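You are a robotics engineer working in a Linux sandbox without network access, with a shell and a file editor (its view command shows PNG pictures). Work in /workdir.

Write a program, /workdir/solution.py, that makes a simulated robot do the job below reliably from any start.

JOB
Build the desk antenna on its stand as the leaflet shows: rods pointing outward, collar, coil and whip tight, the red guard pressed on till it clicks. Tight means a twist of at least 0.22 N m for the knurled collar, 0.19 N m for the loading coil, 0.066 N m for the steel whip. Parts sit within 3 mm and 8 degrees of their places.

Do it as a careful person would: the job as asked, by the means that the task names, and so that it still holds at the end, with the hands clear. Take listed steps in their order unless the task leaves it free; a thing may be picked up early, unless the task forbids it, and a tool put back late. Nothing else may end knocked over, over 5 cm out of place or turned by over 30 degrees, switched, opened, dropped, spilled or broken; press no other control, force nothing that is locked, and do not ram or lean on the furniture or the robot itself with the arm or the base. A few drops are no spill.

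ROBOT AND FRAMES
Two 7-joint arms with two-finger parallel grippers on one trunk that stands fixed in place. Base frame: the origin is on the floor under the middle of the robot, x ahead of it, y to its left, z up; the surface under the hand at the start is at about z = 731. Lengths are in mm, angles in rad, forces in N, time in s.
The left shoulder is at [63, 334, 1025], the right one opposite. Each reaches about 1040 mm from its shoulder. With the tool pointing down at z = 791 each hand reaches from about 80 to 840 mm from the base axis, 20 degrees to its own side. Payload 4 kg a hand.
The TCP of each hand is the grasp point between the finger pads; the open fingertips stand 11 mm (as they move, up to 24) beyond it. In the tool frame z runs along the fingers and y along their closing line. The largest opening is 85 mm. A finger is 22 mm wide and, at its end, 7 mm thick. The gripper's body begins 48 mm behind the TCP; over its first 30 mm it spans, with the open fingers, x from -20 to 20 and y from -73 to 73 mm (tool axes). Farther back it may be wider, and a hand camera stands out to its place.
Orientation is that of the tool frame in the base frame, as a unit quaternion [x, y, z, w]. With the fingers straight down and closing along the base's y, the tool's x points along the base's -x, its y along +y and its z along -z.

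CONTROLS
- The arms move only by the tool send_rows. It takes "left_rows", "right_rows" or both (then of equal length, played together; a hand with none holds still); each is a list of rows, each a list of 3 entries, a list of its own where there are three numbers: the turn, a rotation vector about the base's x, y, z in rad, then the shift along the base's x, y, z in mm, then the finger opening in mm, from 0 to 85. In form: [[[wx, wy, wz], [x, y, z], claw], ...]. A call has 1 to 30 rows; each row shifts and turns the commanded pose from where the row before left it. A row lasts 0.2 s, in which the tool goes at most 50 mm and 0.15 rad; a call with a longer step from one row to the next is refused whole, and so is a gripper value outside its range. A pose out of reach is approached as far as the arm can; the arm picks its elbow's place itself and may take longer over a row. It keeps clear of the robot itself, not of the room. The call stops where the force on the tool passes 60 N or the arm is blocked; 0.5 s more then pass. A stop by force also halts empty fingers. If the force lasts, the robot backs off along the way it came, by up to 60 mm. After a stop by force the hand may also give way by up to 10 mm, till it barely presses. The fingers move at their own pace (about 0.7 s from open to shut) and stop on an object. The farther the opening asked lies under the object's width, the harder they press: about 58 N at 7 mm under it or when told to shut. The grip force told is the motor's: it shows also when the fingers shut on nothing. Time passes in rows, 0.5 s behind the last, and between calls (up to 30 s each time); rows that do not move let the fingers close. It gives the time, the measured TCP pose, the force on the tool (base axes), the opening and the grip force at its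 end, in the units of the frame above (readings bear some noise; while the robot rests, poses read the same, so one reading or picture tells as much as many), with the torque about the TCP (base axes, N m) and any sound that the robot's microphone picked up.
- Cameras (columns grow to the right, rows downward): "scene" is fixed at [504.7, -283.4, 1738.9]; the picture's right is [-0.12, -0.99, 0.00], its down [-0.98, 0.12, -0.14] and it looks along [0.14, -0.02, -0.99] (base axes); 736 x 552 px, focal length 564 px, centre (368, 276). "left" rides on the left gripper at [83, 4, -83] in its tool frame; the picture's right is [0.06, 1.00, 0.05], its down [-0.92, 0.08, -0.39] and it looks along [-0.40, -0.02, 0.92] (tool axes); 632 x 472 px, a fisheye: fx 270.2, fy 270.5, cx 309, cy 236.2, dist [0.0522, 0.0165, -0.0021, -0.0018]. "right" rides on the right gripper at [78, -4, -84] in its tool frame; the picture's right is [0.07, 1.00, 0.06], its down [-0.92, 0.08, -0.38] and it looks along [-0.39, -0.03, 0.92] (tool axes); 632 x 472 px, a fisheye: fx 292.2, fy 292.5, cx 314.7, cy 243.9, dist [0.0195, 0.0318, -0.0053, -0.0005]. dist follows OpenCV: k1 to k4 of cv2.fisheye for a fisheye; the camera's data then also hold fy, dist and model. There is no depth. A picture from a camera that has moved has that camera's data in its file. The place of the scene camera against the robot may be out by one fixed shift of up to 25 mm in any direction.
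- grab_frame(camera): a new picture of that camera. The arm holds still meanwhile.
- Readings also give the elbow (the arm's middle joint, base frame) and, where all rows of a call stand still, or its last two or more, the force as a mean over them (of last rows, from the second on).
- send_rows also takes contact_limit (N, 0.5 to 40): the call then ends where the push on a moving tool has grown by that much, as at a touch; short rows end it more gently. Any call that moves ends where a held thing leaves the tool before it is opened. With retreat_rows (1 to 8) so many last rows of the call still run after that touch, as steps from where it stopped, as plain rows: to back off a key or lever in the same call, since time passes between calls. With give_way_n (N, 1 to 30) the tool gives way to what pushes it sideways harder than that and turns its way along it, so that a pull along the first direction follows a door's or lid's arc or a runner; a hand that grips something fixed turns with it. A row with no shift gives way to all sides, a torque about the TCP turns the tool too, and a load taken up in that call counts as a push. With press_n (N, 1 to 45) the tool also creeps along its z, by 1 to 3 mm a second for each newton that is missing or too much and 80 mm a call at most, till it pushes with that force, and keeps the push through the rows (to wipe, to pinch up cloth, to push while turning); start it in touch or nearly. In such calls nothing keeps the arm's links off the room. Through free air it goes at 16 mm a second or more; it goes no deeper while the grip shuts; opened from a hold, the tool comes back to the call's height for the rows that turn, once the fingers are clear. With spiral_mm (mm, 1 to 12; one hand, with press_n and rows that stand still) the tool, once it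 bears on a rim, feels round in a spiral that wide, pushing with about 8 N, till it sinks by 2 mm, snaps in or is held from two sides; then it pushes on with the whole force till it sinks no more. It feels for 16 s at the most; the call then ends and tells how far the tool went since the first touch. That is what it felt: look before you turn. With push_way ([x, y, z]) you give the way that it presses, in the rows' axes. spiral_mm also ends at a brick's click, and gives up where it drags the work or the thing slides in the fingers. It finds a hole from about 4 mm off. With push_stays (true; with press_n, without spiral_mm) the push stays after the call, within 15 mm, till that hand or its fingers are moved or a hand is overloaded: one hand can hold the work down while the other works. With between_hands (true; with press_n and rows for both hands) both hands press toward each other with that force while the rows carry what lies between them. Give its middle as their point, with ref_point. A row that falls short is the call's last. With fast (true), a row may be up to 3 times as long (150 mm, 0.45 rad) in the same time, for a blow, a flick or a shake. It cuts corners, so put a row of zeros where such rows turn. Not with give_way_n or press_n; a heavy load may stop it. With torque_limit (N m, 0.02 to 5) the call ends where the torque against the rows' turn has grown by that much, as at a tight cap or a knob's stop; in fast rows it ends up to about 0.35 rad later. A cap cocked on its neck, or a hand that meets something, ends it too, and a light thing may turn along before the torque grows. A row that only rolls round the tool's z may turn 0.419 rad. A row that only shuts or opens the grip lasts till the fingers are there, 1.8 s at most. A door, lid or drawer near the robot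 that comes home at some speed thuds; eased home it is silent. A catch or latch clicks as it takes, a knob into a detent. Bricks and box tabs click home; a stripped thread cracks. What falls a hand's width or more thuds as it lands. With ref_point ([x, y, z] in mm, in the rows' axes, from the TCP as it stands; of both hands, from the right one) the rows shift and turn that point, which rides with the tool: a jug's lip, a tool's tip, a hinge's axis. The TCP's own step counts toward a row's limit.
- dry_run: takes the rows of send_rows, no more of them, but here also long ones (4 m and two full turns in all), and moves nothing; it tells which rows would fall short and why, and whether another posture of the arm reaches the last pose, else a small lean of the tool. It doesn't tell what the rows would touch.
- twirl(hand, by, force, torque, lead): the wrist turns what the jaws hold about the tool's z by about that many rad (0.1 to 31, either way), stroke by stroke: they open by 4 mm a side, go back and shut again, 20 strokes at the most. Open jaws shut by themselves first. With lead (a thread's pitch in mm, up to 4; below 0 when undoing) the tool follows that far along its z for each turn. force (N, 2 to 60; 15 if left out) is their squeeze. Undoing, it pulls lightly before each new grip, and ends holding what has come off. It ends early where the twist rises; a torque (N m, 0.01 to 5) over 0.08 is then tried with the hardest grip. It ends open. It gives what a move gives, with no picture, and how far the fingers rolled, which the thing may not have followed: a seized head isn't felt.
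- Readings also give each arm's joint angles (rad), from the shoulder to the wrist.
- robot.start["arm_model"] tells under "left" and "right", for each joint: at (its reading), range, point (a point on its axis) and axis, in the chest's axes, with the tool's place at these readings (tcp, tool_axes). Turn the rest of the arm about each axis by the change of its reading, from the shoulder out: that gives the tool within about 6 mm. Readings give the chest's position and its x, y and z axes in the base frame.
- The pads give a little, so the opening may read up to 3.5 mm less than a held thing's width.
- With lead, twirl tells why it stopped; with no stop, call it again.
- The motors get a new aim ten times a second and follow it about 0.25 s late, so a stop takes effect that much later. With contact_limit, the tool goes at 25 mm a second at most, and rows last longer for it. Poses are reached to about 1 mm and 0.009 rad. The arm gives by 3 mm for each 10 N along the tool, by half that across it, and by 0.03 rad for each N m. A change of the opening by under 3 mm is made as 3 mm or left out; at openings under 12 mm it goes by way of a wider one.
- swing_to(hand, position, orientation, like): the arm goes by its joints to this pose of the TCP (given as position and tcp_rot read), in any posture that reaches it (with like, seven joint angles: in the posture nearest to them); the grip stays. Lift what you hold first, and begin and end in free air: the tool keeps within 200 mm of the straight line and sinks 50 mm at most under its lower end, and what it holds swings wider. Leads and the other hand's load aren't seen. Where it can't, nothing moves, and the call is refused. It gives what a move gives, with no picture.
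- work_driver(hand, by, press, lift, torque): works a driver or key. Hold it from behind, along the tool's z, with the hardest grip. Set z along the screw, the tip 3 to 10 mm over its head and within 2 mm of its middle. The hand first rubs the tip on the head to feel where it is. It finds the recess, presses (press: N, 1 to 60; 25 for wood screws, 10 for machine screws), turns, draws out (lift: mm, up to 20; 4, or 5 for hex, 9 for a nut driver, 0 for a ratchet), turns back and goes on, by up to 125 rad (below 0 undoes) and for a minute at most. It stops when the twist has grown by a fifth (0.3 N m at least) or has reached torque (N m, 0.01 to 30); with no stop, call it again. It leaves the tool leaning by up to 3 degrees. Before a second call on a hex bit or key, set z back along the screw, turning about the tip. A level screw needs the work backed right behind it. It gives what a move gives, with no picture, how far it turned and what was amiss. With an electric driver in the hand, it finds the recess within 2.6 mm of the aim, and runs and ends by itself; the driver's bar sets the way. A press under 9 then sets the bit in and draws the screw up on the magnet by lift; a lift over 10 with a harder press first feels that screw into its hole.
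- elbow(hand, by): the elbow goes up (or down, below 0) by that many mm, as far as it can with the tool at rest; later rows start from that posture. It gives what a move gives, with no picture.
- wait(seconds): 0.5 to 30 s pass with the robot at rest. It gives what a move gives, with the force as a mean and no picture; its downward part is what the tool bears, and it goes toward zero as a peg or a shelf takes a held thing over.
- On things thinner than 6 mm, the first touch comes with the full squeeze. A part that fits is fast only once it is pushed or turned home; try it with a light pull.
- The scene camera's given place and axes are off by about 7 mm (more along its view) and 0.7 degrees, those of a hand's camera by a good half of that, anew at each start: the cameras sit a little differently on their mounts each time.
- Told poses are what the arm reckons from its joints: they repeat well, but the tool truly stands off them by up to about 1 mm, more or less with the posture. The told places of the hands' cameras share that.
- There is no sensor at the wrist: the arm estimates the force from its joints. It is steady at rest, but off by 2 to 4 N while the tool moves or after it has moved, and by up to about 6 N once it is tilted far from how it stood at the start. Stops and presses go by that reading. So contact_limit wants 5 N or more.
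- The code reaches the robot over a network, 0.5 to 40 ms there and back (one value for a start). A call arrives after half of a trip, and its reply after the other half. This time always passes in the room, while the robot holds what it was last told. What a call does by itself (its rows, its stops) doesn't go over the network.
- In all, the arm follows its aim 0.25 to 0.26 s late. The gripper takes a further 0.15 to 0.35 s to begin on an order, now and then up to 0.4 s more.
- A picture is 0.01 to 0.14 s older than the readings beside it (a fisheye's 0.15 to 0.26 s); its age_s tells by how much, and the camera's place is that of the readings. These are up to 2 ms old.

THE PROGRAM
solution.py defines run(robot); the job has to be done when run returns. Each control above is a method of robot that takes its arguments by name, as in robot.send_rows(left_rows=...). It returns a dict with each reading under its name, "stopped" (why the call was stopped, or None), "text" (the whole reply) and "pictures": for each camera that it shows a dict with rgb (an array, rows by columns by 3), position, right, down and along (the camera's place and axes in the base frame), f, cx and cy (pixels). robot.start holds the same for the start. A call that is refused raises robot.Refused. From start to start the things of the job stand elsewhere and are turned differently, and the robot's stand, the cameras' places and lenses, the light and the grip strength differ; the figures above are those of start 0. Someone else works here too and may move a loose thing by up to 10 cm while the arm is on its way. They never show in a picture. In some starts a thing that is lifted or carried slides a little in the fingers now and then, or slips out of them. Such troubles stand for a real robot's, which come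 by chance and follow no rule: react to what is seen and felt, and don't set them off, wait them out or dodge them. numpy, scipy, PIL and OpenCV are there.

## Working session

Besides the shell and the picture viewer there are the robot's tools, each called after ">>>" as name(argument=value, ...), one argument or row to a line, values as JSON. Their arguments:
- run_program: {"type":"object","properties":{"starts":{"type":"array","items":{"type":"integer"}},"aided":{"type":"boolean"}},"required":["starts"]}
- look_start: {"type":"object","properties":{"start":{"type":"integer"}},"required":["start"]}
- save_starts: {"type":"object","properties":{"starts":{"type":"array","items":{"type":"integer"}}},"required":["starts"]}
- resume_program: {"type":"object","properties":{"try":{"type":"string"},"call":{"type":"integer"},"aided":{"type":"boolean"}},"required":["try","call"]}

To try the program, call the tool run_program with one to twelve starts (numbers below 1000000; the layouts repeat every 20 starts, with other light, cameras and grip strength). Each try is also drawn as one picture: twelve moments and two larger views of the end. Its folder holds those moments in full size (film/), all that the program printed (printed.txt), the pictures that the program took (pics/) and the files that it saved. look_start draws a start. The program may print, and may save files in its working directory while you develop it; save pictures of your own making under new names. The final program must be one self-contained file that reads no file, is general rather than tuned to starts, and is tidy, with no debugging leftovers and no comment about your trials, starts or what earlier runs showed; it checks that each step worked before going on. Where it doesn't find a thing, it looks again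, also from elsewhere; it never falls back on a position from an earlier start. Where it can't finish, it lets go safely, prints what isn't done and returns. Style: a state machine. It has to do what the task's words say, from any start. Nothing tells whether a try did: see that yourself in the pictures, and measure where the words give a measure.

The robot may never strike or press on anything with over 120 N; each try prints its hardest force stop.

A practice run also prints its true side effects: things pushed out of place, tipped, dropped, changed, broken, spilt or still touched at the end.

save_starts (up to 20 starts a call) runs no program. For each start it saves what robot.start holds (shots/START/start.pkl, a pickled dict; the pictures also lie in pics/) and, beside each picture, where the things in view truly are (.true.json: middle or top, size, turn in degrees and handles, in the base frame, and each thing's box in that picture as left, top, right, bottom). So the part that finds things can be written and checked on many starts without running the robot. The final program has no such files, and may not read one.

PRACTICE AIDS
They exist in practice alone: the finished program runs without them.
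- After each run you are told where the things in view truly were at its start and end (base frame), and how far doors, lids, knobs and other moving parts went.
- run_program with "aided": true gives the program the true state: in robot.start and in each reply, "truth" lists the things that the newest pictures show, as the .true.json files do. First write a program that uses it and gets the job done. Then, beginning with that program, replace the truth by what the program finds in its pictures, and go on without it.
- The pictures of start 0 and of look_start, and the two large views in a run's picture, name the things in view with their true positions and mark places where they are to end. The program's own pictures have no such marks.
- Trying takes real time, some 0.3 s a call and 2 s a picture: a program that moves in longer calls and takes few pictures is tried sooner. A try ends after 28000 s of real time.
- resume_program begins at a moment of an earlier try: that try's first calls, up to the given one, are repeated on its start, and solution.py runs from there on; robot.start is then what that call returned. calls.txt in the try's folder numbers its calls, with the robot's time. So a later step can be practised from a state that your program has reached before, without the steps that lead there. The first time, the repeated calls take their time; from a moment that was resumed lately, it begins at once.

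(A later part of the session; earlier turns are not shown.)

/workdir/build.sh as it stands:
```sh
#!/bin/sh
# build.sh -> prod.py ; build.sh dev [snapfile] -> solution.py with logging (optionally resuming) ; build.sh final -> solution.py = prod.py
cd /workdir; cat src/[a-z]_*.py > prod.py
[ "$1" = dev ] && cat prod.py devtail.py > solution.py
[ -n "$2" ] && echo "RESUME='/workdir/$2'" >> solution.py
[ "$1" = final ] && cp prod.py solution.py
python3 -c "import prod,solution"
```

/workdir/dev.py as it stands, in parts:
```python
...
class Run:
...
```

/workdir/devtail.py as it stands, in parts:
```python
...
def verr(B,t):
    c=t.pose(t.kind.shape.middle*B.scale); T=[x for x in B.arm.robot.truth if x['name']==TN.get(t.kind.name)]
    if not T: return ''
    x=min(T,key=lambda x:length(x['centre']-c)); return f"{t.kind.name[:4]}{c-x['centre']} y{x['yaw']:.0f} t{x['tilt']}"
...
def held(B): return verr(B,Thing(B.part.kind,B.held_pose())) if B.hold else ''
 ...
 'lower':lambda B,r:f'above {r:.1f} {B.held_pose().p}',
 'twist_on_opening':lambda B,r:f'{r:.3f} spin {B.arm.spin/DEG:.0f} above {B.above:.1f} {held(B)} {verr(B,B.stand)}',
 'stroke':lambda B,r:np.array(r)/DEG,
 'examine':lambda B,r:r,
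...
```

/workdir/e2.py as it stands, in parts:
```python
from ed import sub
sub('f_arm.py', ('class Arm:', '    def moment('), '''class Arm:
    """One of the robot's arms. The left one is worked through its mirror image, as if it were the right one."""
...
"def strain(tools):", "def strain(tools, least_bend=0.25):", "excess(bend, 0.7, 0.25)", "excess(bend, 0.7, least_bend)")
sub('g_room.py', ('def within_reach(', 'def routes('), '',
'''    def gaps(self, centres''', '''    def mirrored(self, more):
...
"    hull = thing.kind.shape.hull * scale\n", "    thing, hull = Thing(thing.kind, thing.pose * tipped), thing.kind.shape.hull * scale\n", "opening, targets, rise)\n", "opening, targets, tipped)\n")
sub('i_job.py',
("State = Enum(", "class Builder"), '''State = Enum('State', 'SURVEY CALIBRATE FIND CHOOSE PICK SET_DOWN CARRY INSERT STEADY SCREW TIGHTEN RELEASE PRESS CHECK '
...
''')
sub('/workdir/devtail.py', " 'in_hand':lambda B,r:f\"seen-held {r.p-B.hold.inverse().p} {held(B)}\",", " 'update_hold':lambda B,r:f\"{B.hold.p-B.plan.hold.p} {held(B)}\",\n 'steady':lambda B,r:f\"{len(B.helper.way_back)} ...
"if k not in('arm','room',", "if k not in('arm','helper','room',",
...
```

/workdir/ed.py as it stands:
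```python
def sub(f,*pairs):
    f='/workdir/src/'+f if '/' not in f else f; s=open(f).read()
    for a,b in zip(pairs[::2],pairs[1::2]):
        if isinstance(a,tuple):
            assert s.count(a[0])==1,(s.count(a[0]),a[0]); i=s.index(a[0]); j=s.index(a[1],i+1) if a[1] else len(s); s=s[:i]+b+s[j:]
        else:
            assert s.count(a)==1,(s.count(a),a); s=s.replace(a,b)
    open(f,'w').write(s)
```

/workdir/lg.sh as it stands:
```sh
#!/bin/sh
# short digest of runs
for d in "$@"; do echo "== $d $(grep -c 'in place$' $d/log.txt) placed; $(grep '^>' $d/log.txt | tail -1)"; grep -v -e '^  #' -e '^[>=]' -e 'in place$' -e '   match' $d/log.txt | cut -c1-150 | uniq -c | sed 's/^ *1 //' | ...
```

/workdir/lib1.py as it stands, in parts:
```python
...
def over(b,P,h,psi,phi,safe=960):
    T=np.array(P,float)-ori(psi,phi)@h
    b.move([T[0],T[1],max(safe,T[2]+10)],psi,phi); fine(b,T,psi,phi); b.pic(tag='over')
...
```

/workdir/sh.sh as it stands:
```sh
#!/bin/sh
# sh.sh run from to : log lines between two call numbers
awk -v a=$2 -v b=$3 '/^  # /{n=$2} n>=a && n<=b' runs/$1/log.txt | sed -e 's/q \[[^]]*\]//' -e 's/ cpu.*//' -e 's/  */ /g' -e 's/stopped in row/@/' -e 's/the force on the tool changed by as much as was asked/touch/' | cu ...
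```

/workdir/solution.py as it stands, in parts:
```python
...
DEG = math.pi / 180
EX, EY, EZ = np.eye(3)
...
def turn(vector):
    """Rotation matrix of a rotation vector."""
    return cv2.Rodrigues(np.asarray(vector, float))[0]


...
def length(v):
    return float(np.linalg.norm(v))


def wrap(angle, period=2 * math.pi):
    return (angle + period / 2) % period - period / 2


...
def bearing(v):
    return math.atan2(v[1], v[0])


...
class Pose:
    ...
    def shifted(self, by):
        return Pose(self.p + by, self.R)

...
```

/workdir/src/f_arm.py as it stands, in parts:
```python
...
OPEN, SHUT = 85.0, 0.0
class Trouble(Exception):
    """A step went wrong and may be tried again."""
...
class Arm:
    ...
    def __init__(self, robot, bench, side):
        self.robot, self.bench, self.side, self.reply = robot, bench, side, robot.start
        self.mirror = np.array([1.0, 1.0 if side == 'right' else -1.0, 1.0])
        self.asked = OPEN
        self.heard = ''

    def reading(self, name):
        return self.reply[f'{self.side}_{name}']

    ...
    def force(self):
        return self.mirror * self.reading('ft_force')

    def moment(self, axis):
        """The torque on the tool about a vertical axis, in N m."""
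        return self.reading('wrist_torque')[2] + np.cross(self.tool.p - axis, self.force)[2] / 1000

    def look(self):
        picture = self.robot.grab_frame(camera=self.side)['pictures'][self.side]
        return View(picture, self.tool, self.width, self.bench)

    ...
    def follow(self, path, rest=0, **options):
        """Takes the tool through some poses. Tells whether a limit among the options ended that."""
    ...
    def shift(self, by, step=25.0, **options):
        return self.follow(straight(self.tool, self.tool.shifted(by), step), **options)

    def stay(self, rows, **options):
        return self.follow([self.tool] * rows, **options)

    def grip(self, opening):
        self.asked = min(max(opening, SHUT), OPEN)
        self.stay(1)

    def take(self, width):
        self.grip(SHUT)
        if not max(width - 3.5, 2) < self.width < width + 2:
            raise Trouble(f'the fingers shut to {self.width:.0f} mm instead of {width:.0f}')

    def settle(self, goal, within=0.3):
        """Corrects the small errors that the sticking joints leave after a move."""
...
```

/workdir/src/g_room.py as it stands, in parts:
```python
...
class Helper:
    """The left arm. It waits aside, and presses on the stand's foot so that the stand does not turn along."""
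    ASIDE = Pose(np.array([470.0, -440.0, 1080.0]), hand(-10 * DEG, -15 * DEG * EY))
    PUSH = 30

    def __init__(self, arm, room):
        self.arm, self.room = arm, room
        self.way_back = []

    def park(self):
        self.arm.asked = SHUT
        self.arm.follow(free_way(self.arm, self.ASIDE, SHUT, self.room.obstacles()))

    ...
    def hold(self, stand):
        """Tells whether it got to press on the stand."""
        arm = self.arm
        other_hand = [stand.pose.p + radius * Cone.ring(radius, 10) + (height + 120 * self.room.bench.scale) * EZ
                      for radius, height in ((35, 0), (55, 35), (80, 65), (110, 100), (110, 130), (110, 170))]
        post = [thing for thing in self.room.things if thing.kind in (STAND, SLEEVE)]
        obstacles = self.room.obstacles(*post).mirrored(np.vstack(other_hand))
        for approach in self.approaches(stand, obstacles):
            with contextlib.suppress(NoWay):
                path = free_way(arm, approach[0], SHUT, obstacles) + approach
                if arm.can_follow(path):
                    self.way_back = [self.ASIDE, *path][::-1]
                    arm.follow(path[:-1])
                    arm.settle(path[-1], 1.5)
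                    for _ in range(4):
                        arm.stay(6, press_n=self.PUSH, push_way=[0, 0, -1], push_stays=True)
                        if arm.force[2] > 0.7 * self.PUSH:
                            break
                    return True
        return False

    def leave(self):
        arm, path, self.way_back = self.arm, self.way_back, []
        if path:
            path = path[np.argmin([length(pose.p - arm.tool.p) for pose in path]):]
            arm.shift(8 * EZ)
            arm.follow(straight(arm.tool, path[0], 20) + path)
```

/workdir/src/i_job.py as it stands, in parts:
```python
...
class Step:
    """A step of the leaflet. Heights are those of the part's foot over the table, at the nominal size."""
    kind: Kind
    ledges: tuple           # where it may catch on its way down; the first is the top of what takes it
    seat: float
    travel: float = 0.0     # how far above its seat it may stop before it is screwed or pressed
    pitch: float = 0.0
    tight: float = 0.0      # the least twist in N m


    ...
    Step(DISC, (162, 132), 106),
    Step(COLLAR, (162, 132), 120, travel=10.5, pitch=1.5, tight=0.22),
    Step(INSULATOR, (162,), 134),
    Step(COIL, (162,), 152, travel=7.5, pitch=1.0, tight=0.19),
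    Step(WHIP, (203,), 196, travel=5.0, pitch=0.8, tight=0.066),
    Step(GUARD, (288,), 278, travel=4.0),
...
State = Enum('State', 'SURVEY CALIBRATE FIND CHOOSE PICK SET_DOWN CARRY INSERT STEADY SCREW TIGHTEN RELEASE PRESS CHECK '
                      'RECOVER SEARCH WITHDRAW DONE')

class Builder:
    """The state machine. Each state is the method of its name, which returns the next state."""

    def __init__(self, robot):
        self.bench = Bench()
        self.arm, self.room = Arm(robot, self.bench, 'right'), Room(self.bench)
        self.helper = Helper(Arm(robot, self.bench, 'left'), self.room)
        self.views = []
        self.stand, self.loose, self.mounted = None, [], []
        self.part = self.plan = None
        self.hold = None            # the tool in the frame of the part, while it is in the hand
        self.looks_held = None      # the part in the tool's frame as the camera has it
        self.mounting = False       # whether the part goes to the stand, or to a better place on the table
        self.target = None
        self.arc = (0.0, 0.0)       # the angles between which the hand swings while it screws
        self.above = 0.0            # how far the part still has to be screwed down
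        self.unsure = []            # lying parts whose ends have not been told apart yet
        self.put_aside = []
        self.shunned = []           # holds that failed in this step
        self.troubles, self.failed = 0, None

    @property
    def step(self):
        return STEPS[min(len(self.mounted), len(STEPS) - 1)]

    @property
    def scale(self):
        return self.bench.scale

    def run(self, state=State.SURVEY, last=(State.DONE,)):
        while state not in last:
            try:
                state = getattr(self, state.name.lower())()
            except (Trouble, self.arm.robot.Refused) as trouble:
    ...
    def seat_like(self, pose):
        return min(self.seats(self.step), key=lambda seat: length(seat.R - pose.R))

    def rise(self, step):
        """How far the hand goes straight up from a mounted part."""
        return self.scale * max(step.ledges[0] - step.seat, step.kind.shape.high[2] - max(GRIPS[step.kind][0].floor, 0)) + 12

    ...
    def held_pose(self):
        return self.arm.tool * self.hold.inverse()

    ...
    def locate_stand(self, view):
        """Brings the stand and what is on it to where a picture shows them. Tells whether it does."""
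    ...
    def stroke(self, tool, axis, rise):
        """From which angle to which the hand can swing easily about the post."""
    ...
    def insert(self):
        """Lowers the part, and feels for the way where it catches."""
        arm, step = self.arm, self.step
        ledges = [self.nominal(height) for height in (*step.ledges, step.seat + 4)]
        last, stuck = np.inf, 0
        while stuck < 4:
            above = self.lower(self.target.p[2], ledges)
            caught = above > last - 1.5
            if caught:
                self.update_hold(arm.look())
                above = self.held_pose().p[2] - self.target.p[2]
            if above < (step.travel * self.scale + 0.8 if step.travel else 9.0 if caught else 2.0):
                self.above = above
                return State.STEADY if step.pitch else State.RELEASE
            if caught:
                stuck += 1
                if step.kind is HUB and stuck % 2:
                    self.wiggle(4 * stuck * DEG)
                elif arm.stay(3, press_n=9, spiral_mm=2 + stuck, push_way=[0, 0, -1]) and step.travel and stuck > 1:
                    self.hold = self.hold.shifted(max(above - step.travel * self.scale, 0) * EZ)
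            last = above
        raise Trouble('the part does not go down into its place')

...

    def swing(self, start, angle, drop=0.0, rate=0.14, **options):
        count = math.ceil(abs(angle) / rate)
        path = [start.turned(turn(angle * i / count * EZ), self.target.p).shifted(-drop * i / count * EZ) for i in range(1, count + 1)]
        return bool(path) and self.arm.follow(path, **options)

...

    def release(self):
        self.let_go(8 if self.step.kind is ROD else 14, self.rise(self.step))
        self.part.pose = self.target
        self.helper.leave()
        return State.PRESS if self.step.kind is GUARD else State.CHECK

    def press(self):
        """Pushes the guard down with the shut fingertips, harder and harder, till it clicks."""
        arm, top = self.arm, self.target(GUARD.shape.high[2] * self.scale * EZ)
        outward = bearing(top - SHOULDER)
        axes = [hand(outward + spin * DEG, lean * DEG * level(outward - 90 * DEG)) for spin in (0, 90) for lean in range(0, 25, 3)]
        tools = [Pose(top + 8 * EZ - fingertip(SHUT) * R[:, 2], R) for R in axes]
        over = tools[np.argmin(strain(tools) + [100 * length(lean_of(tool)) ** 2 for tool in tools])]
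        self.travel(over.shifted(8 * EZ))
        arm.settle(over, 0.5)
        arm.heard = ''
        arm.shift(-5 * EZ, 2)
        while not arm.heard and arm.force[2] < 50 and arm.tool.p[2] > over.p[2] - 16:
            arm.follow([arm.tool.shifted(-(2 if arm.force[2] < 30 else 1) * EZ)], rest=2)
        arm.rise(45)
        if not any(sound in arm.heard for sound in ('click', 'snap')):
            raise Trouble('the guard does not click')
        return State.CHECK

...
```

```bash
cd /workdir; d=$(ls -d runs/* | tail -1); echo $d; grep -e '^X' -e Error $d/log.txt
```

```text
runs/018_start7
X still -0.03 -0.03 -0.04 -0.03 -0.02 -0.04 -0.06 -0.03 -0.04 -0.05 | sd diff 0.015
X grip -0.04 -0.07 -0.07 0.01 -0.07 0.00 -0.05 -0.20 -0.18 0.01 | sd diff 0.094
X roll.04 0.00 0.01 0.07 -0.05 -0.09 0.05 0.14 -0.05 0.03 -0.15 0.06 -0.08 | sd diff 0.130
X swing.04 0.05 0.02 -0.12 0.07 -0.09 -0.16 -0.17 -0.21 0.06 0.14 -0.13 -0.19 | sd diff 0.148
X swing.01 -0.12 -0.14 -0.01 -0.20 -0.14 -0.01 -0.03 -0.16 -0.25 -0.19 -0.04 -0.09 | sd diff 0.108
X [-64.0, -124.0, -110.0]
X [-169.0, -124.0, -111.0]
X [133.0, -124.0, -111.0]
X relax 0.08 [130.0, -125.0, -111.0] 0.19 0.08 0.03 -0.01 0.00 0.00 -0.04 | sd diff 0.039
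X relax 0.08 [129.0, -125.0, -111.0] -0.04 0.06 -0.01 -0.04 -0.05 -0.06 -0.09 | sd diff 0.052
X relax 0.08 [129.0, -126.0, -112.0] -0.09 0.12 0.02 0.04 0.02 -0.01 -0.03 | sd diff 0.096
X relax 0.14 [128.0, -126.0, -112.0] -0.03 0.03 0.05 0.03 0.01 0.00 -0.03 | sd diff 0.031
X relax 0.14 [128.0, -127.0, -112.0] -0.03 0.12 0.08 0.07 0.05 0.05 0.01 | sd diff 0.066
X relax 0.14 [128.0, -127.0, -112.0] 0.01 -0.02 -0.08 -0.10 -0.15 -0.16 -0.16 | sd diff 0.021
X relax 0.03 [127.0, -128.0, -112.0] -0.16 0.04 -0.01 -0.04 -0.02 -0.07 -0.06 | sd diff 0.086
X relax 0.03 [127.0, -128.0, -112.0] -0.06 0.13 0.08 0.07 0.07 0.05 0.03 | sd diff 0.080
X relax 0.03 [127.0, -128.0, -112.0] 0.03 -0.18 -0.15 -0.18 -0.18 -0.18 -0.18 | sd diff 0.080
X relax 0.42 [126.0, -128.0, -112.0] -0.18 0.06 0.04 -0.01 -0.01 -0.01 -0.02 | sd diff 0.097
X relax 0.42 [126.0, -129.0, -112.0] -0.02 -0.08 -0.10 -0.09 -0.14 -0.15 -0.16 | sd diff 0.024
X backforth [127.0, -129.0, -112.0] 0.08 -0.16 | sd diff 0.000
X backforth [127.0, -129.0, -112.0] 0.08 -0.10 | sd diff 0.000
X backforth [127.0, -129.0, -112.0] -0.06 -0.22 | sd diff 0.000
X backforth [127.0, -129.0, -112.0] 0.00 -0.01 | sd diff 0.000
X backforth [126.0, -129.0, -112.0] 0.20 -0.16 | sd diff 0.000
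X backforth [126.0, -130.0, -112.0] 0.24 -0.12 | sd diff 0.000
```

```bash
cd /workdir
cat > e3.py <<'E'
from ed import sub
sub('i_job.py',
'''    tight: float = 0.0      # the least twist in N m
''','''    turns: float = 0.0
    tight: float = 0.0      # the least twist in N m
''',
'pitch=1.5, tight','pitch=1.5, turns=6.7, tight',
'pitch=1.0, tight','pitch=1.0, turns=5.1, tight',
'pitch=0.8, tight','pitch=0.8, turns=3.6, tight',
'''class Builder:
''','''class Gauge:
    """Measures a twist. The torque reading has a new error after each move, so it takes many readings."""

    def __init__(self):
        self.idle, self.loaded = [], []

    def twist(self, count):
        """The mean twist in the last so many readings, and its standard error."""
        scatter = math.sqrt((len(self.idle) * np.var(self.idle) + 10 * 0.1 ** 2) / (len(self.idle) + 9))
        return np.mean(self.loaded[-count:]) - np.mean(self.idle), scatter * math.sqrt(1 / count + 1 / len(self.idle))

    def proves(self, least):
        return any(twist - 3.3 * error > least for twist, error in map(self.twist, range(2, len(self.loaded) + 1)))


class Builder:
''',
'''        self.above = 0.0            # how far the part still has to be screwed down
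''','''        self.above = 0.0            # how far the part still has to be screwed down
        self.turns, self.gauge = 0.0, Gauge()
''',
'''            if above < (step.travel * self.scale + 0.8 if step.travel else 9.0 if caught else 2.0):
''','''            if above < (step.travel * self.scale + 0.8 if step.travel else 9.0 if caught else 2.0):
''',
('''    def swing(self, start''','''    def release(self):'''),
'''    def swing(self, angle, drop=0.0, **options):
        """Turns the hand about the post, and reads the torque."""
        arm, count = self.arm, math.ceil(abs(angle) / 0.14 + 1e-6)
        arm.follow([arm.tool.turned(turn(angle * t * EZ), self.target.p).shifted(-drop * t * EZ)
                    for t in np.arange(1, count + 1) / count], **options)
        return arm.moment(self.target.p)

    def loosen_grip(self):
        self.arm.grip(self.plan.width + 8)
        self.gauge.idle.append(self.arm.moment(self.target.p))

    def stroke_angle(self):
        middle = sum(self.arc) / 2
        return middle + wrap(bearing((self.held_pose().R @ self.target.R.T)[:, 0]) - middle)

    def follow_stand(self):
        self.locate_stand(self.arm.look())
        self.target = Pose(self.seat_like(self.target).p, self.target.R)

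    def centre_hand(self):
        tool = (self.target * self.hold).turned(turn(self.stroke_angle() * EZ), self.target.p)
        self.arm.settle(tool.shifted(self.above * EZ), 0.6)

    def steady(self):
        """The left hand holds the stand down."""
        if self.helper.hold(self.stand):
            self.follow_stand()
        self.arc = self.stroke(self.target * self.hold, self.target.p, 0)
        self.above, self.turns, self.gauge = max(self.above, 0), 0.0, Gauge()
        return State.SCREW

    def screw(self):
        """A long stroke with a grip that slips when the part is down."""
        arm, step, gauge = self.arm, self.step, self.gauge
        begin, end = self.arc
        if self.turns > 2 * step.turns + 2:
            raise Trouble('the part does not get tight')
        if self.turns:
            gauge.idle.append(self.swing(begin - self.stroke_angle(), rest=2))
            self.follow_stand()
            self.centre_hand()
            arm.squeeze(self.plan.width, 30)
        first = self.stroke_angle()
        drop = min(self.above, step.pitch * (first - end) / (2 * math.pi))
        gauge.loaded = [self.swing(end - first, drop, torque_limit=0.9 if self.helper.holding else 0.3)]
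        turned = max(first - self.stroke_angle(), 0.3)
        self.above -= drop * min(turned / (first - end), 1)
        self.turns += turned / (2 * math.pi)
        self.loosen_grip()
        resists = gauge.twist(1)[0] > 0.3 or turned < first - end - 0.1
        return State.TIGHTEN if resists or self.turns > step.turns else State.SCREW

    def tighten(self):
        """Short strokes with the hardest grip, till the twist is surely enough or the pads slip."""
        tight, gauge = self.step.tight, self.gauge
        gauge.loaded = []
        while len(gauge.loaded) < 48 and not gauge.proves(tight):
            gauge.idle += [self.swing(0.05) for _ in range(8)]
            self.centre_hand()
            self.arm.grip(SHUT)
            for _ in range(8):
                if not gauge.proves(tight):
                    gauge.loaded.append(self.swing(-0.05))
            self.arm.grip(self.plan.width + 8)
            twist, error = gauge.twist(len(gauge.loaded))
            if twist < max(0.7 * tight, 3 * error * math.sqrt(len(gauge.loaded) / 48)) and not gauge.proves(tight):
                return State.SCREW
        self.swing(-self.stroke_angle())
        self.centre_hand()
        return State.RELEASE

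''',
'''        arm.shift(-5 * EZ, 2)
        while not arm.heard and arm.force[2] < 50 and arm.tool.p[2] > over.p[2] - 16:
            arm.follow([arm.tool.shifted(-(2 if arm.force[2] < 30 else 1) * EZ)], rest=2)
        arm.rise(45)
''','''        arm.shift(-5 * EZ, 2)
        while not arm.heard and arm.force[2] < 50 and arm.tool.p[2] > over.p[2] - 16:
            arm.follow([arm.tool.shifted(arm.give() - (2.5 if arm.force[2] < 25 else 1.2) * EZ)], rest=2)
        arm.lift_off()
        arm.rise(25)
        arm.grip(OPEN)
''')
sub('f_arm.py',
'''        self.asked = OPEN
        self.heard = \'\'
''','''        self.asked = OPEN
        self.strength = 58.0
        self.heard = \'\'
''',
'''    def stay(self, rows''','''    def give(self):
        """The level shift that eases the sideways force on a tool that presses down."""
        return 0.2 * self.force * [1, 1, 0] * (self.force[2] > 10)

    def lift_off(self):
        """Takes a downward push off, till the tool is clear."""
        clear = self.tool.p[2] + 5
        for _ in range(20):
            if self.tool.p[2] < clear:
                self.shift(self.give() + 6 * EZ)

    def stay(self, rows''',
'''    def take(self, width):
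        self.grip(SHUT)
''','''    def squeeze(self, width, force):
        self.grip(width - 7 * force / self.strength)

    def take(self, width):
        self.grip(SHUT)
        self.strength = max(self.reading('grip_force'), 25)
''')
sub('g_room.py',
'    PUSH = 30\n','    PUSH = 38\n',
'''    def park(self):''','''    @property
    def holding(self):
        return bool(self.way_back)

    def park(self):''',
'''                    for _ in range(4):
                        arm.stay(6, press_n=self.PUSH, push_way=[0, 0, -1], push_stays=True)
                        if arm.force[2] > 0.7 * self.PUSH:
                            break
''','''                    for share in (0.4, 0.7, 1, 1, 1, 1, 1):
                        if arm.force[2] < 0.8 * self.PUSH or length(arm.force[:2]) > 4:
                            arm.follow([arm.tool.shifted(1.5 * arm.give())], rest=5, press_n=share * self.PUSH,
                                       push_way=[0, 0, -1], push_stays=True)
''',
'''            arm.shift(8 * EZ)
''','''            arm.lift_off()
''')
sub('/workdir/devtail.py',
''' 'twist_on_opening':lambda B,r:f'{r:.3f} spin {B.arm.spin/DEG:.0f} above {B.above:.1f} {held(B)} {verr(B,B.stand)}',
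''',''' 'screw':lambda B,r:f'{B.gauge.twist(1)[0]:.2f} turns {B.turns:.2f} above {B.above:.1f} {held(B)} {verr(B,B.stand)}',
 'tighten':lambda B,r:f'{r.name} n {len(B.gauge.loaded)} twist {B.gauge.twist(len(B.gauge.loaded))[0]:.2f} last3 {B.gauge.twist(3)[0]:.2f} sd {np.std(B.gauge.idle):.3f} grip {B.arm.strength:.0f} {held(B)} {verr(B,B.stand)}',
''')
E
python3 e3.py && ./build.sh dev && cat >> solution.py <<'E'
_t=Builder.tighten
def tighten(B):
    r=_t(B)
    if r is State.RELEASE:
        for f in (30,200):
            B.arm.squeeze(B.plan.width,f); g=B.arm.reading('grip_force'); h=held(B)
            v=np.array([B.swing(-0.06) for i in range(12)]); B.arm.grip(B.plan.width+8); h2=held(B)
            w=[B.swing(0.06) for i in range(12)]
            print('X',B.step.kind.name,g,(100*(v-np.mean(w+B.gauge.idle))).astype(int),h.split(']')[1],h2.split(']')[1],verr(B,B.stand),B.arm.heard); B.centre_hand()
    return r
Builder.tighten=tighten
E
for n in 1 2 3 4 5 7 9 10; do echo -n "$n: "; grep -A2 '^> carry sleeve' runs/014_start$n/log.txt | grep -o ' w [0-9.]* [0-9]*' | head -1; done
```

```text
1:  w 32.6 49
2:  w 28.1 50
3:  w 28.7 29
4:  w 30.8 88
5:  w 28.1 29
7:  w 27.9 36
9:  w 28.9 32
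10:  w 30.3 80
```

```bash
cd /workdir && tail -12 solution.py > xtra1.py && python3 - <<'E'
from ed import sub
sub('i_job.py','''        gauge.loaded = []
        while''','''        gauge.loaded = []
        self.swing(self.arc[1] - self.stroke_angle())
        while''')
E
./build.sh dev && head -2 xtra1.py && cat xtra1.py >> solution.py && python3 -c "import solution"
```

```text
    print(open('log.txt').read().splitlines()[-1][:150])
_t=Builder.tighten
```

>>> run_program(
  starts=[3,4,9],
  aided=true,
)

```text
start 3: the program ran to its end; ended at 591 s after 347 calls; force stops 0; side effects: none; picture: runs/019_start3/film.png
truly, at the start (base frame, mm): antenna stand middle [658.0, -255.0, 820.0], turned -179.0 degrees; copper sleeve middle [690.0, -416.0, 768.0], turned -163.0 degrees; cross hub middle [446.0, -309.0, 752.0], turned 127.0 degrees; radial rod middle [510.0, -131.0, 756.0], turned -176.0 degrees; radial rod middle [747.0, -631.0, 756.0], turned 160.0 degrees; radial rod middle [591.0, -644.0, 756.0], turned -73.0 degrees; radial rod middle [799.0, -368.0, 756.0], turned 8.0 degrees; clamp disc middle [368.0, -67.0, 750.0], turned 147.0 degrees; insulator middle [737.0, 71.0, 752.0], turned 84.0 degrees; knurled collar middle [685.0, -2.0, 750.0], turned 169.0 degrees; loading coil middle [777.0, -152.0, 756.0], turned -171.0 degrees; steel whip middle [768.0, -568.0, 793.0], turned -152.0 degrees; tip guard middle [506.0, -244.0, 750.0], turned 168.0 degrees; radial holder middle [595.0, -478.0, 752.0], turned 85.0 degrees; training pack middle [556.0, 120.0, 786.0], turned -72.0 degrees; training pack middle [600.0, 134.0, 786.0], turned -72.0 degrees
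truly, at the end (base frame, mm): antenna stand middle [658.0, -255.0, 820.0], turned -179.0 degrees; copper sleeve middle [658.0, -255.0, 789.0], turned -150.0 degrees; cross hub middle [658.0, -255.0, 824.0], turned -91.0 degrees; radial rod middle [594.0, -253.0, 832.0], turned 179.0 degrees; radial rod middle [684.0, -647.0, 750.0], turned 149.0 degrees; radial rod middle [659.0, -191.0, 832.0], turned 88.0 degrees; radial rod middle [722.0, -256.0, 832.0], turned -1.0 degrees; clamp disc middle [368.0, -67.0, 750.0], turned 147.0 degrees; insulator middle [737.0, 71.0, 752.0], turned 84.0 degrees; knurled collar middle [685.0, -2.0, 750.0], turned 169.0 degrees; loading coil middle [777.0, -152.0, 756.0], turned -171.0 degrees; steel whip middle [464.0, -457.0, 787.0], turned -62.0 degrees; tip guard middle [506.0, -244.0, 750.0], turned 168.0 degrees; radial holder middle [595.0, -478.0, 752.0], turned 85.0 degrees; power supply middle [461.0, 247.0, 760.0], turned -89.0 degrees; circuit card middle [695.0, 431.0, 769.0], turned -78.0 degrees
Stopped: no way to take hold of the rod. Not done: rod, disc, collar, insulator, coil, whip, guard
Stopped: no way to take hold of the rod. Not done: rod, disc, collar, insulator, coil, whip, guard

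start 4: the program ran to its end; ended at 834 s after 450 calls; force stops 0; side effects: none; picture: runs/019_start4/film.png
truly, at the start (base frame, mm): antenna stand middle [740.0, -297.0, 811.0], turned 104.0 degrees; copper sleeve middle [641.0, -141.0, 756.0], turned 176.0 degrees; cross hub middle [485.0, -155.0, 738.0], turned -79.0 degrees; radial rod middle [589.0, -301.0, 742.0], turned 107.0 degrees; radial rod middle [702.0, -219.0, 742.0], turned -168.0 degrees; radial rod middle [399.0, -432.0, 742.0], turned -154.0 degrees; radial rod middle [467.0, -331.0, 742.0], turned 106.0 degrees; clamp disc middle [759.0, -83.0, 736.0], turned -117.0 degrees; insulator middle [852.0, -408.0, 738.0], turned -72.0 degrees; knurled collar middle [550.0, -182.0, 736.0], turned -36.0 degrees; loading coil middle [645.0, 36.0, 742.0], turned 161.0 degrees; steel whip middle [707.0, -605.0, 782.0], turned -87.0 degrees; tip guard middle [762.0, -443.0, 736.0], turned 123.0 degrees; training pack middle [560.0, 118.0, 774.0], turned -73.0 degrees; radial holder middle [659.0, -491.0, 739.0], turned -123.0 degrees; training pack middle [607.0, 131.0, 774.0], turned -73.0 degrees
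truly, at the end (base frame, mm): antenna stand middle [740.0, -298.0, 811.0], turned 105.0 degrees; copper sleeve middle [740.0, -298.0, 778.0], turned 156.0 degrees; cross hub middle [740.0, -297.0, 816.0], turned -75.0 degrees; radial rod middle [514.0, -315.0, 736.0], turned 104.0 degrees; radial rod middle [675.0, -315.0, 824.0], turned -165.0 degrees; radial rod middle [758.0, -363.0, 824.0], turned -76.0 degrees; radial rod middle [723.0, -232.0, 824.0], turned 105.0 degrees; clamp disc middle [759.0, -83.0, 736.0], turned -117.0 degrees; insulator middle [525.0, -504.0, 738.0], turned 3.0 degrees; knurled collar middle [550.0, -182.0, 736.0], turned -36.0 degrees; loading coil middle [645.0, 36.0, 742.0], turned 161.0 degrees; steel whip middle [707.0, -605.0, 782.0], turned -87.0 degrees; tip guard middle [468.0, -432.0, 736.0], turned 90.0 degrees; radial holder middle [659.0, -491.0, 739.0], turned -123.0 degrees; whip holder middle [707.0, -605.0, 738.0], turned -86.0 degrees; power supply middle [522.0, 263.0, 746.0], turned -58.0 degrees
Stopped: no way to take hold of the rod. Not done: rod, disc, collar, insulator, coil, whip, guard
Stopped: no way to take hold of the rod. Not done: rod, disc, collar, insulator, coil, whip, guard

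start 9: the program ran to its end; ended at 1338 s after 871 calls; force stops 0; side effects: none; picture: runs/019_start9/film.png
truly, at the start (base frame, mm): antenna stand middle [463.0, -427.0, 814.0], turned -161.0 degrees; copper sleeve middle [629.0, -102.0, 762.0], turned -27.0 degrees; cross hub middle [479.0, -183.0, 746.0], turned 53.0 degrees; radial rod middle [335.0, -585.0, 749.0], turned -146.0 degrees; radial rod middle [673.0, -303.0, 749.0], turned 5.0 degrees; radial rod middle [696.0, -709.0, 749.0], turned -63.0 degrees; radial rod middle [452.0, -582.0, 749.0], turned -84.0 degrees; clamp disc middle [601.0, -544.0, 744.0], turned -56.0 degrees; insulator middle [631.0, -373.0, 746.0], turned 112.0 degrees; knurled collar middle [674.0, -172.0, 744.0], turned -179.0 degrees; loading coil middle [701.0, -522.0, 749.0], turned 93.0 degrees; steel whip middle [596.0, -677.0, 787.0], turned 74.0 degrees; tip guard middle [597.0, -243.0, 744.0], turned -90.0 degrees; power supply middle [596.0, 102.0, 753.0], turned -124.0 degrees; radial holder middle [524.0, -653.0, 746.0], turned -107.0 degrees; training pack middle [706.0, -39.0, 777.0], turned -92.0 degrees
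truly, at the end (base frame, mm): antenna stand middle [458.0, -426.0, 814.0], turned 179.0 degrees; copper sleeve middle [458.0, -426.0, 783.0], turned 152.0 degrees; cross hub middle [458.0, -427.0, 818.0], turned -1.0 degrees; radial rod middle [457.0, -491.0, 826.0], turned -92.0 degrees; radial rod middle [523.0, -428.0, 826.0], turned -1.0 degrees; radial rod middle [457.0, -362.0, 826.0], turned 92.0 degrees; radial rod middle [394.0, -426.0, 826.0], turned 179.0 degrees; clamp disc middle [458.0, -427.0, 845.0], turned -28.0 degrees; insulator middle [458.0, -427.0, 874.0], turned 117.0 degrees; knurled collar middle [458.0, -426.0, 858.0], turned 167.0 degrees; loading coil middle [458.0, -426.0, 907.0], turned 176.0 degrees; steel whip middle [457.0, -426.0, 968.0], turned 128.0 degrees; tip guard middle [457.0, -426.0, 1011.0], turned -106.0 degrees; radial holder middle [524.0, -653.0, 746.0], turned -107.0 degrees; whip holder middle [596.0, -677.0, 746.0], turned -92.0 degrees
The antenna is built.
The antenna is built.
```

```bash
cd /workdir; ./lg.sh runs/019* | sed 's/  */ /g'; grep -h -e '^= tighten' runs/019*/log.txt | sed 's/  */ /g'
```

```text
== runs/019_start3 5 placed; > withdraw rod call 345 cpu 152 wall 556
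! SLID rod call 177 [ 17.2 -4. -51.3] t90
rod, set_down: the part slipped out of the fingers
 10 rod, choose: no way to take hold of the rod
Stopped: no way to take hold of the rod. Not done: rod, disc, collar, insulator, coil, whip, guard
== runs/019_start4 5 placed; > withdraw rod call 448 cpu 202 wall 777
! SLID guard call 79 [ 21.3 36.1 -29.7] t90
sleeve, set_down: the part slipped out of the fingers
! SLID rod call 196 [-0.5 -0.6 -5.6] t3
rod, pick: no free way for the arm
rod, pick: the part slipped out of the fingers
 9 rod, choose: no way to take hold of the rod
Stopped: no way to take hold of the rod. Not done: rod, disc, collar, insulator, coil, whip, guard
== runs/019_start9 12 placed; > withdraw guard call 869 cpu 110 wall 2073
! SLID hub call 100 [-0.4 0. -3.4] t3
! SLID disc call 205 [-1.8 0.2 -9.7] t0
disc, carry: the part slipped out of the fingers
X collar 19.8 [28 22 27 18 26 46 46 34 31 24 26 12] y-163 t0 y-164 t0 stan[ 0.2 -0.3 -0.5] y-161 t0 
X collar 33.4 [26 16 3 7 7 28 51 34 54 49 34 26] y-164 t0 y-169 t0 stan[ 1.2 -0.3 -0.5] y-162 t0 
! SLID coil call 584 [-3.9 -2.7 -0.7] t1
X coil 19.7 [15 29 29 27 35 44 53 44 50 55 43 44] y-162 t2 y-171 t0 stan[ 2.4 2.5 -0.5] y175 t0 
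! SLID coil call 630 [ 2.6 0.9 -0.3] t0
! SLID coil call 637 [0.7 2.2 0.1] t0
X coil 32.9 [32 47 49 60 66 52 59 54 45 50 66 61] y-170 t0 y170 t0 stan[ 4.4 -1.5 -0.5] y171 t0 
X whip 20.8 [ 9 12 11 15 17 28 22 15 13 12 14 18] y130 t0 y129 t0 stan[-0.8 -0.3 -0.5] y179 t0 
X whip 32.5 [18 14 5 -1 1 3 6 13 12 1 4 8] y129 t0 y128 t0 stan[-0.8 -0.3 -0.5] y179 t0 
The antenna is built.
= tighten RELEASE n 8 twist 0.30 last3 0.37 sd 0.061 grip 33 coll[ 0.9 -0.4 -0.3] y-163 t0 stan[ 0.2 -0.3 -0.5] y-161 t0
= tighten RELEASE n 6 twist 0.25 last3 0.32 sd 0.062 grip 33 coil[ 2.3 6.9 -1. ] y-162 t0 stan[ 3.4 7.5 -1.5] y-180 t1
= tighten RELEASE n 2 twist 0.28 last3 0.28 sd 0.070 grip 33 whip[ 0.5 -0. -0.1] y130 t0 stan[-0.8 -0.3 -0.5] y179 t0
```

```bash
cd /workdir; grep -e '^= steady' -e '^= screw' -e '^> \(steady\|tighten\)' runs/019_start9/log.txt | sed 's/ cpu.*//; s/  */ /g; s/ t0//g' | cut -c1-140
```

```text
> steady collar call 261
= steady 36 [485. 375.9 775.9] z[-2. 9.2 -3.5] x[7.8 3.6 5. ] F[-3.2 -1.2 1.6] q[0.707, 1.395, -0.019, 0.927, -1.616, 0.956, 1.248]
= screw 0.06 turns 0.64 above 8.0 coll[1.1 0.3 0.2] y0 stan[ 0.3 0. -0.5] y-161
= screw 0.07 turns 1.28 above 7.0 coll[ 1.3 -0.3 0.8] y131 stan[ 0.5 -0. -0.5] y-161
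= screw 0.05 turns 1.92 above 6.1 coll[0.9 1.6 0.9] y-100 stan[ 0.6 0.1 -0.5] y-161
= screw 0.08 turns 2.55 above 5.1 coll[0.2 0.7 0.6] y31 stan[ 0.5 -0.1 -0.5] y-161
= screw -0.01 turns 3.19 above 4.1 coll[ 0.5 0.6 -0.2] y161 stan[ 0.6 0.2 -0.5] y-161
= screw 0.08 turns 3.83 above 3.2 coll[ 1.2 -0.3 0.5] y-71 stan[ 0.7 0.2 -0.5] y-161
= screw 0.07 turns 4.47 above 2.2 coll[ 0.6 0.7 -1.3] y58 stan[ 0.8 0.4 -0.5] y-161
= screw 0.14 turns 5.11 above 1.3 coll[-0.6 0.3 -0.3] y-172 stan[-0.3 0. -0.5] y-161
= screw 0.01 turns 5.75 above 0.3 coll[0. 0.3 0.4] y-43 stan[-0.3 0.1 -0.5] y-161
= screw 0.21 turns 6.39 above 0.0 coll[-0.1 -0.6 0.2] y-153 stan[-0.2 0.1 -0.5] y-161
= screw 0.30 turns 7.03 above 0.0 coll[-0.5 0.4 0.2] y-159 stan[ 0.2 -0.3 -0.5] y-161
> tighten collar call 357
> steady coil call 498
= steady 36 [490.9 379.4 775.8] z[-2.9 8.9 -3.6] x[7.4 4.4 5.1] F[-3.6 -1.9 1.4] q[0.653, 1.485, -0.141, 0.689, -1.319, 1.009, 1.065]
= screw 0.00 turns 0.61 above 4.6 coil[ 0.3 0.1 -0.8] y-162 stan[ 0.8 -0.1 -0.5] y-162
= screw 0.05 turns 1.25 above 4.0 coil[ 1.3 -0.6 0.4] y-32 stan[ 1. -0.5 -0.5] y-162
= screw 0.01 turns 1.89 above 3.3 coil[-0.8 0.4 1. ] y97 stan[-0.1 -0.3 -0.5] y-162
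= screw 0.08 turns 2.53 above 2.7 coil[-0.1 -0.6 0.1] y-132 stan[-0.2 -0.6 -0.5] y-162
= screw 0.08 turns 3.16 above 2.1 coil[-0.9 0.8 1.1] y-2 stan[-0. -0.5 -0.5] y-162
= screw -0.02 turns 3.80 above 1.4 coil[ 1.3 -0.4 1.4] y130 stan[ 0.3 -0.4 -0.5] y-162
= screw 0.02 turns 4.44 above 0.8 coil[-0.4 -0.3 -0. ] y-100 stan[ 0.3 -0.4 -0.5] y-162
= screw 0.16 turns 4.93 above 0.3 coil[-11.3 -0.3 2.4] y-152 stan[-1.6 -6.5 -0.5] y-173
> tighten coil call 567
> steady whip call 687
= steady 36 [484.3 375.8 776. ] z[-2.9 8.9 -3.6] x[7.4 4.5 5. ] F[-3.1 -3. 1.2] q[0.62, 1.475, -0.248, 0.737, -1.227, 0.96, 1.079]
= screw -0.02 turns 0.61 above 2.7 whip[-2.3 -1.9 0.1] y12 stan[-0.6 -0.7 -0.5] y179
= screw -0.04 turns 1.25 above 2.2 whip[-0. -0.3 -0.1] y142 stan[-0.4 -0.5 -0.5] y179
= screw -0.06 turns 1.89 above 1.7 whip[ 1.2 -0.6 0.7] y-87 stan[-0.6 -0.2 -0.5] y179
= screw 0.07 turns 2.52 above 1.2 whip[0.2 0.2 0.1] y43 stan[-0.6 -0.3 -0.5] y179
= screw 0.07 turns 3.16 above 0.7 whip[0.2 0.3 0.2] y172 stan[-0.6 -0.1 -0.5] y179
= screw 0.20 turns 3.80 above 0.2 whip[-0.6 0.4 0.2] y130 stan[-0.8 -0.3 -0.5] y179
> tighten whip call 752
```

```bash
cd /workdir && W=260 ./sh.sh 019_start9 261 276 | cut -c1-200; python3 - <<'E'
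from dev import *
R=Run('019_start9')
for n in (268,269,270): print(R.calls[n][1]['left_rows'][:2], R.calls[n][2]['text'][:100], {k:v for k,v in R.calls[n][2].items() if not k.startswith(('left_','right_','chest','text','truth','pict'))})
E
```

```text
 # 261 432.4 30 contact=7 [ 463.8 -427.6 885.7] F [-0.6 0.7 0.9] T 0.16 w 28.9 33 @ 27 : touch | z860 y-130 t0
= lower above 8.9 [ 463.5 -427.3 859.9]
> steady collar call 261
 # 264 LEFT 30 {} [499.4, -289.5, 838.1] [-2.4, 1.6, -1.5] [0.695, 1.126, 0.147, 1.196, -1.511, 1.016, 1.114] RF [1.9, -0.8, -0.3] None {}
 # 265 LEFT 4 {} [484.2, -356.9, 797.4] [-0.7, 2.0, -0.1] [0.785, 1.257, 0.148, 1.014, -1.545, 0.944, 1.035] RF [1.9, -0.7, -0.2] None {}
 # 266 LEFT 1 {} [481.1, -373.8, 787.9] [-2.5, 0.4, -0.8] [0.801, 1.293, 0.141, 0.962, -1.548, 0.923, 1.009] RF [2.0, -0.6, -0.3] None {}
 # 267 LEFT 6 {'press_n': 15.200000000000001, 'push_stays': True} [481.1, -374.3, 777.8] [-5.0, 6.8, 13.8] [0.791, 1.321, 0.124, 0.948, -1.56, 0.925, 1.04] RF [2.5, -1.1, -0.9] None {}
 # 268 LEFT 6 {'press_n': 26.599999999999998, 'push_stays': True} [481.2, -374.0, 777.6] [-6.9, 11.6, 26.1] [0.782, 1.328, 0.11, 0.948, -1.571, 0.929, 1.063] RF [2.9, -1.5, -1.5] None {}
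 # 269 LEFT 6 {'press_n': 38, 'push_stays': True} [482.1, -374.0, 777.4] [-2.8, 1.6, 0.8] [0.764, 1.335, 0.079, 0.951, -1.58, 0.929, 1.105] RF [-1.7, 1.3, 0.4] @ 6 (left hand): the arm was blocked (ha
 # 270 LEFT 6 {'press_n': 38, 'push_stays': True} [483.1, -374.9, 776.9] [-11.7, 18.5, 33.8] [0.749, 1.36, 0.058, 0.929, -1.587, 0.948, 1.133] RF [-2.1, 0.2, -1.7] None {}
 # 271 LEFT 6 {'press_n': 38, 'push_stays': True} [483.7, -374.8, 776.8] [-3.2, 1.9, 1.7] [0.735, 1.363, 0.028, 0.944, -1.6, 0.939, 1.178] RF [-3.2, 1.1, -0.1] @ 6 (left hand): the arm was blocked (ha
 # 272 LEFT 6 {'press_n': 38, 'push_stays': True} [484.7, -376.0, 776.1] [-10.6, 17.4, 33.6] [0.719, 1.389, 0.007, 0.916, -1.607, 0.96, 1.208] RF [-2.1, -0.2, -1.7] None {}
 # 273 LEFT 6 {'press_n': 38, 'push_stays': True} [485.0, -375.9, 775.9] [-3.2, 1.2, 1.6] [0.707, 1.395, -0.019, 0.927, -1.616, 0.956, 1.248] RF [-3.1, 0.9, 0.3] @ 6 (left hand): the arm was blocked (
 # 274 pic
= locate_stand True [ 463.3 -427. 736.6] stan[ 0.3 0. -0.5] y-161 t0 
= stroke [ 120. -110.]
= steady 36 [485. 375.9 775.9] z[-2. 9.2 -3.5] x[7.8 3.6 5. ] F[-3.2 -1.2 1.6] q[0.707, 1.395, -0.019, 0.927, -1.616, 0.956, 1.248]
> screw collar call 274
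 # 275 462.3 29 torque_=0.9 [ 463.4 -425.9 885. ] F [-3.3 1. 0.1] T 0.05 w 28.9 32 | z859 y0 t0
 # 276 463.7 1 [ 464.1 -426.2 885.3] F [-0.4 0.3 0.1] T -0.01 w 36.7 0 | z860 y0 t0
= screw 0.06 turns 0.64 above 8.0 coll[1.1 0.3 0.2] y0 t0 stan[ 0.3 0. -0.5] y-161 t0
> screw collar call 276
[[[-0.0, 0.0, -0.0], [-1.5, 2.0400000000000205, 0.0], 0.0], [[-0.0, 0.0, -0.0], [0.0, -0.0, 0.0], 0.0]] clock: 445.5
left_position: [481.2, -374.0, 777.6]
left_tcp_rot: [0.799, -0.31, 0.081, 0.509]
left_f {'stopped': None, 'clock': 445.5, "left joints allow a turn about the tool's z of": [1.92, -4.014]}
[[[-0.0, 0.0, -0.0], [-2.069999999999993, 3.480000000000018, 0.0], 0.0], [[-0.0, 0.0, -0.0], [0.0, -0.0, 0.0], 0.0]] clock: 447.7
left_position: [482.1, -374.0, 777.4]
left_tcp_rot: [0.792, -0.31, 0.085, 0.519]
left_f {'stopped': 'stopped in row 6 (left hand): the arm was blocked (hand on something outside); the commanded pose is now the measured one', 'clock': 447.7, "left joints allow a turn about the tool's z of": [1.92, -4.014], 'stops so far': 1, 'stopped in row 6 (left hand)': 'the arm was blocked (hand on something outside); the commanded pose is now the measured one'}
[[[-0.0, 0.0, -0.0], [0.0, -0.0, 0.0], 0.0], [[-0.0, 0.0, -0.0], [0.0, -0.0, 0.0], 0.0]] clock: 449.4
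left_position: [483.1, -374.9, 776.9]
left_tcp_rot: [0.782, -0.313, 0.087, 0.532]
left_ {'stopped': None, 'clock': 449.4, "left joints allow a turn about the tool's z of": [1.92, -4.189], 'stops so far': 1}
```

```bash
cd /workdir
cat > t17.py <<'E'
from dev import *
seqs=[]
for d in sys.argv[1:]:
  R=Run(d); cur=[]; last=None
  for n,c in enumerate(R.calls):
    if not c: continue
    rows=c[1].get('right_rows')
    key=c[0]=='send_rows' and rows and len(rows)==1 and 0.045<abs(rows[0][0][2])<0.15 and round(rows[0][0][2],3)
    if key!=last:
        if len(cur)>1: seqs.append((n,last,cur))
        cur=[]
    if key: cur.append(c[2]['right_wrist_torque'][2])
    last=key
for n,k,v in seqs: print(n,k,' '.join('%3d'%round(100*x) for x in (v if k<0 else v[::-1])))
E
python3 t17.py 019_start9
```

```text
367 0.05  13   8   9   5   9  18  18  13
379 -0.05  50  44  42  29  15  35  52  54
396 -0.06  36  30  35  26  34  54  54  42  39  32  34  20
409 0.06 -13   0   9   9  15  -2   1 -13  -6   2   6   7
425 -0.06  36  26  13  17  17  38  61  44  64  59  44  36
438 0.06   3   6   2  13  16   8   2  -1  10  14  13  12
577 0.05   7  11   9  12   7   6  11  22
591 -0.05  11  26  43  47  34  42
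613 -0.06  21  35  35  33  42  50  59  51  57  62  50  51
626 0.06  -1  -2 -11 -12 -11 -10  -8  -7  -4  -1  14  13
643 -0.06  46  61  63  73  79  65  72  67  57  62  78  73
656 0.06  18  12  11  12  19  20  25  20  20  18  13  12
762 0.05  11  18  14  10  12  21  -1  14
771 -0.05  46  36
786 -0.06  20  23  22  27  28  39  33  26  25  23  25  29
799 0.06   6  13  10   2   2   4   8   9   7  11   5  11
812 -0.06  33  29  20  13  16  18  21  28  27  16  19  23
825 0.06   7  13  12  20  23  34  22  26  18  12  12   2
```

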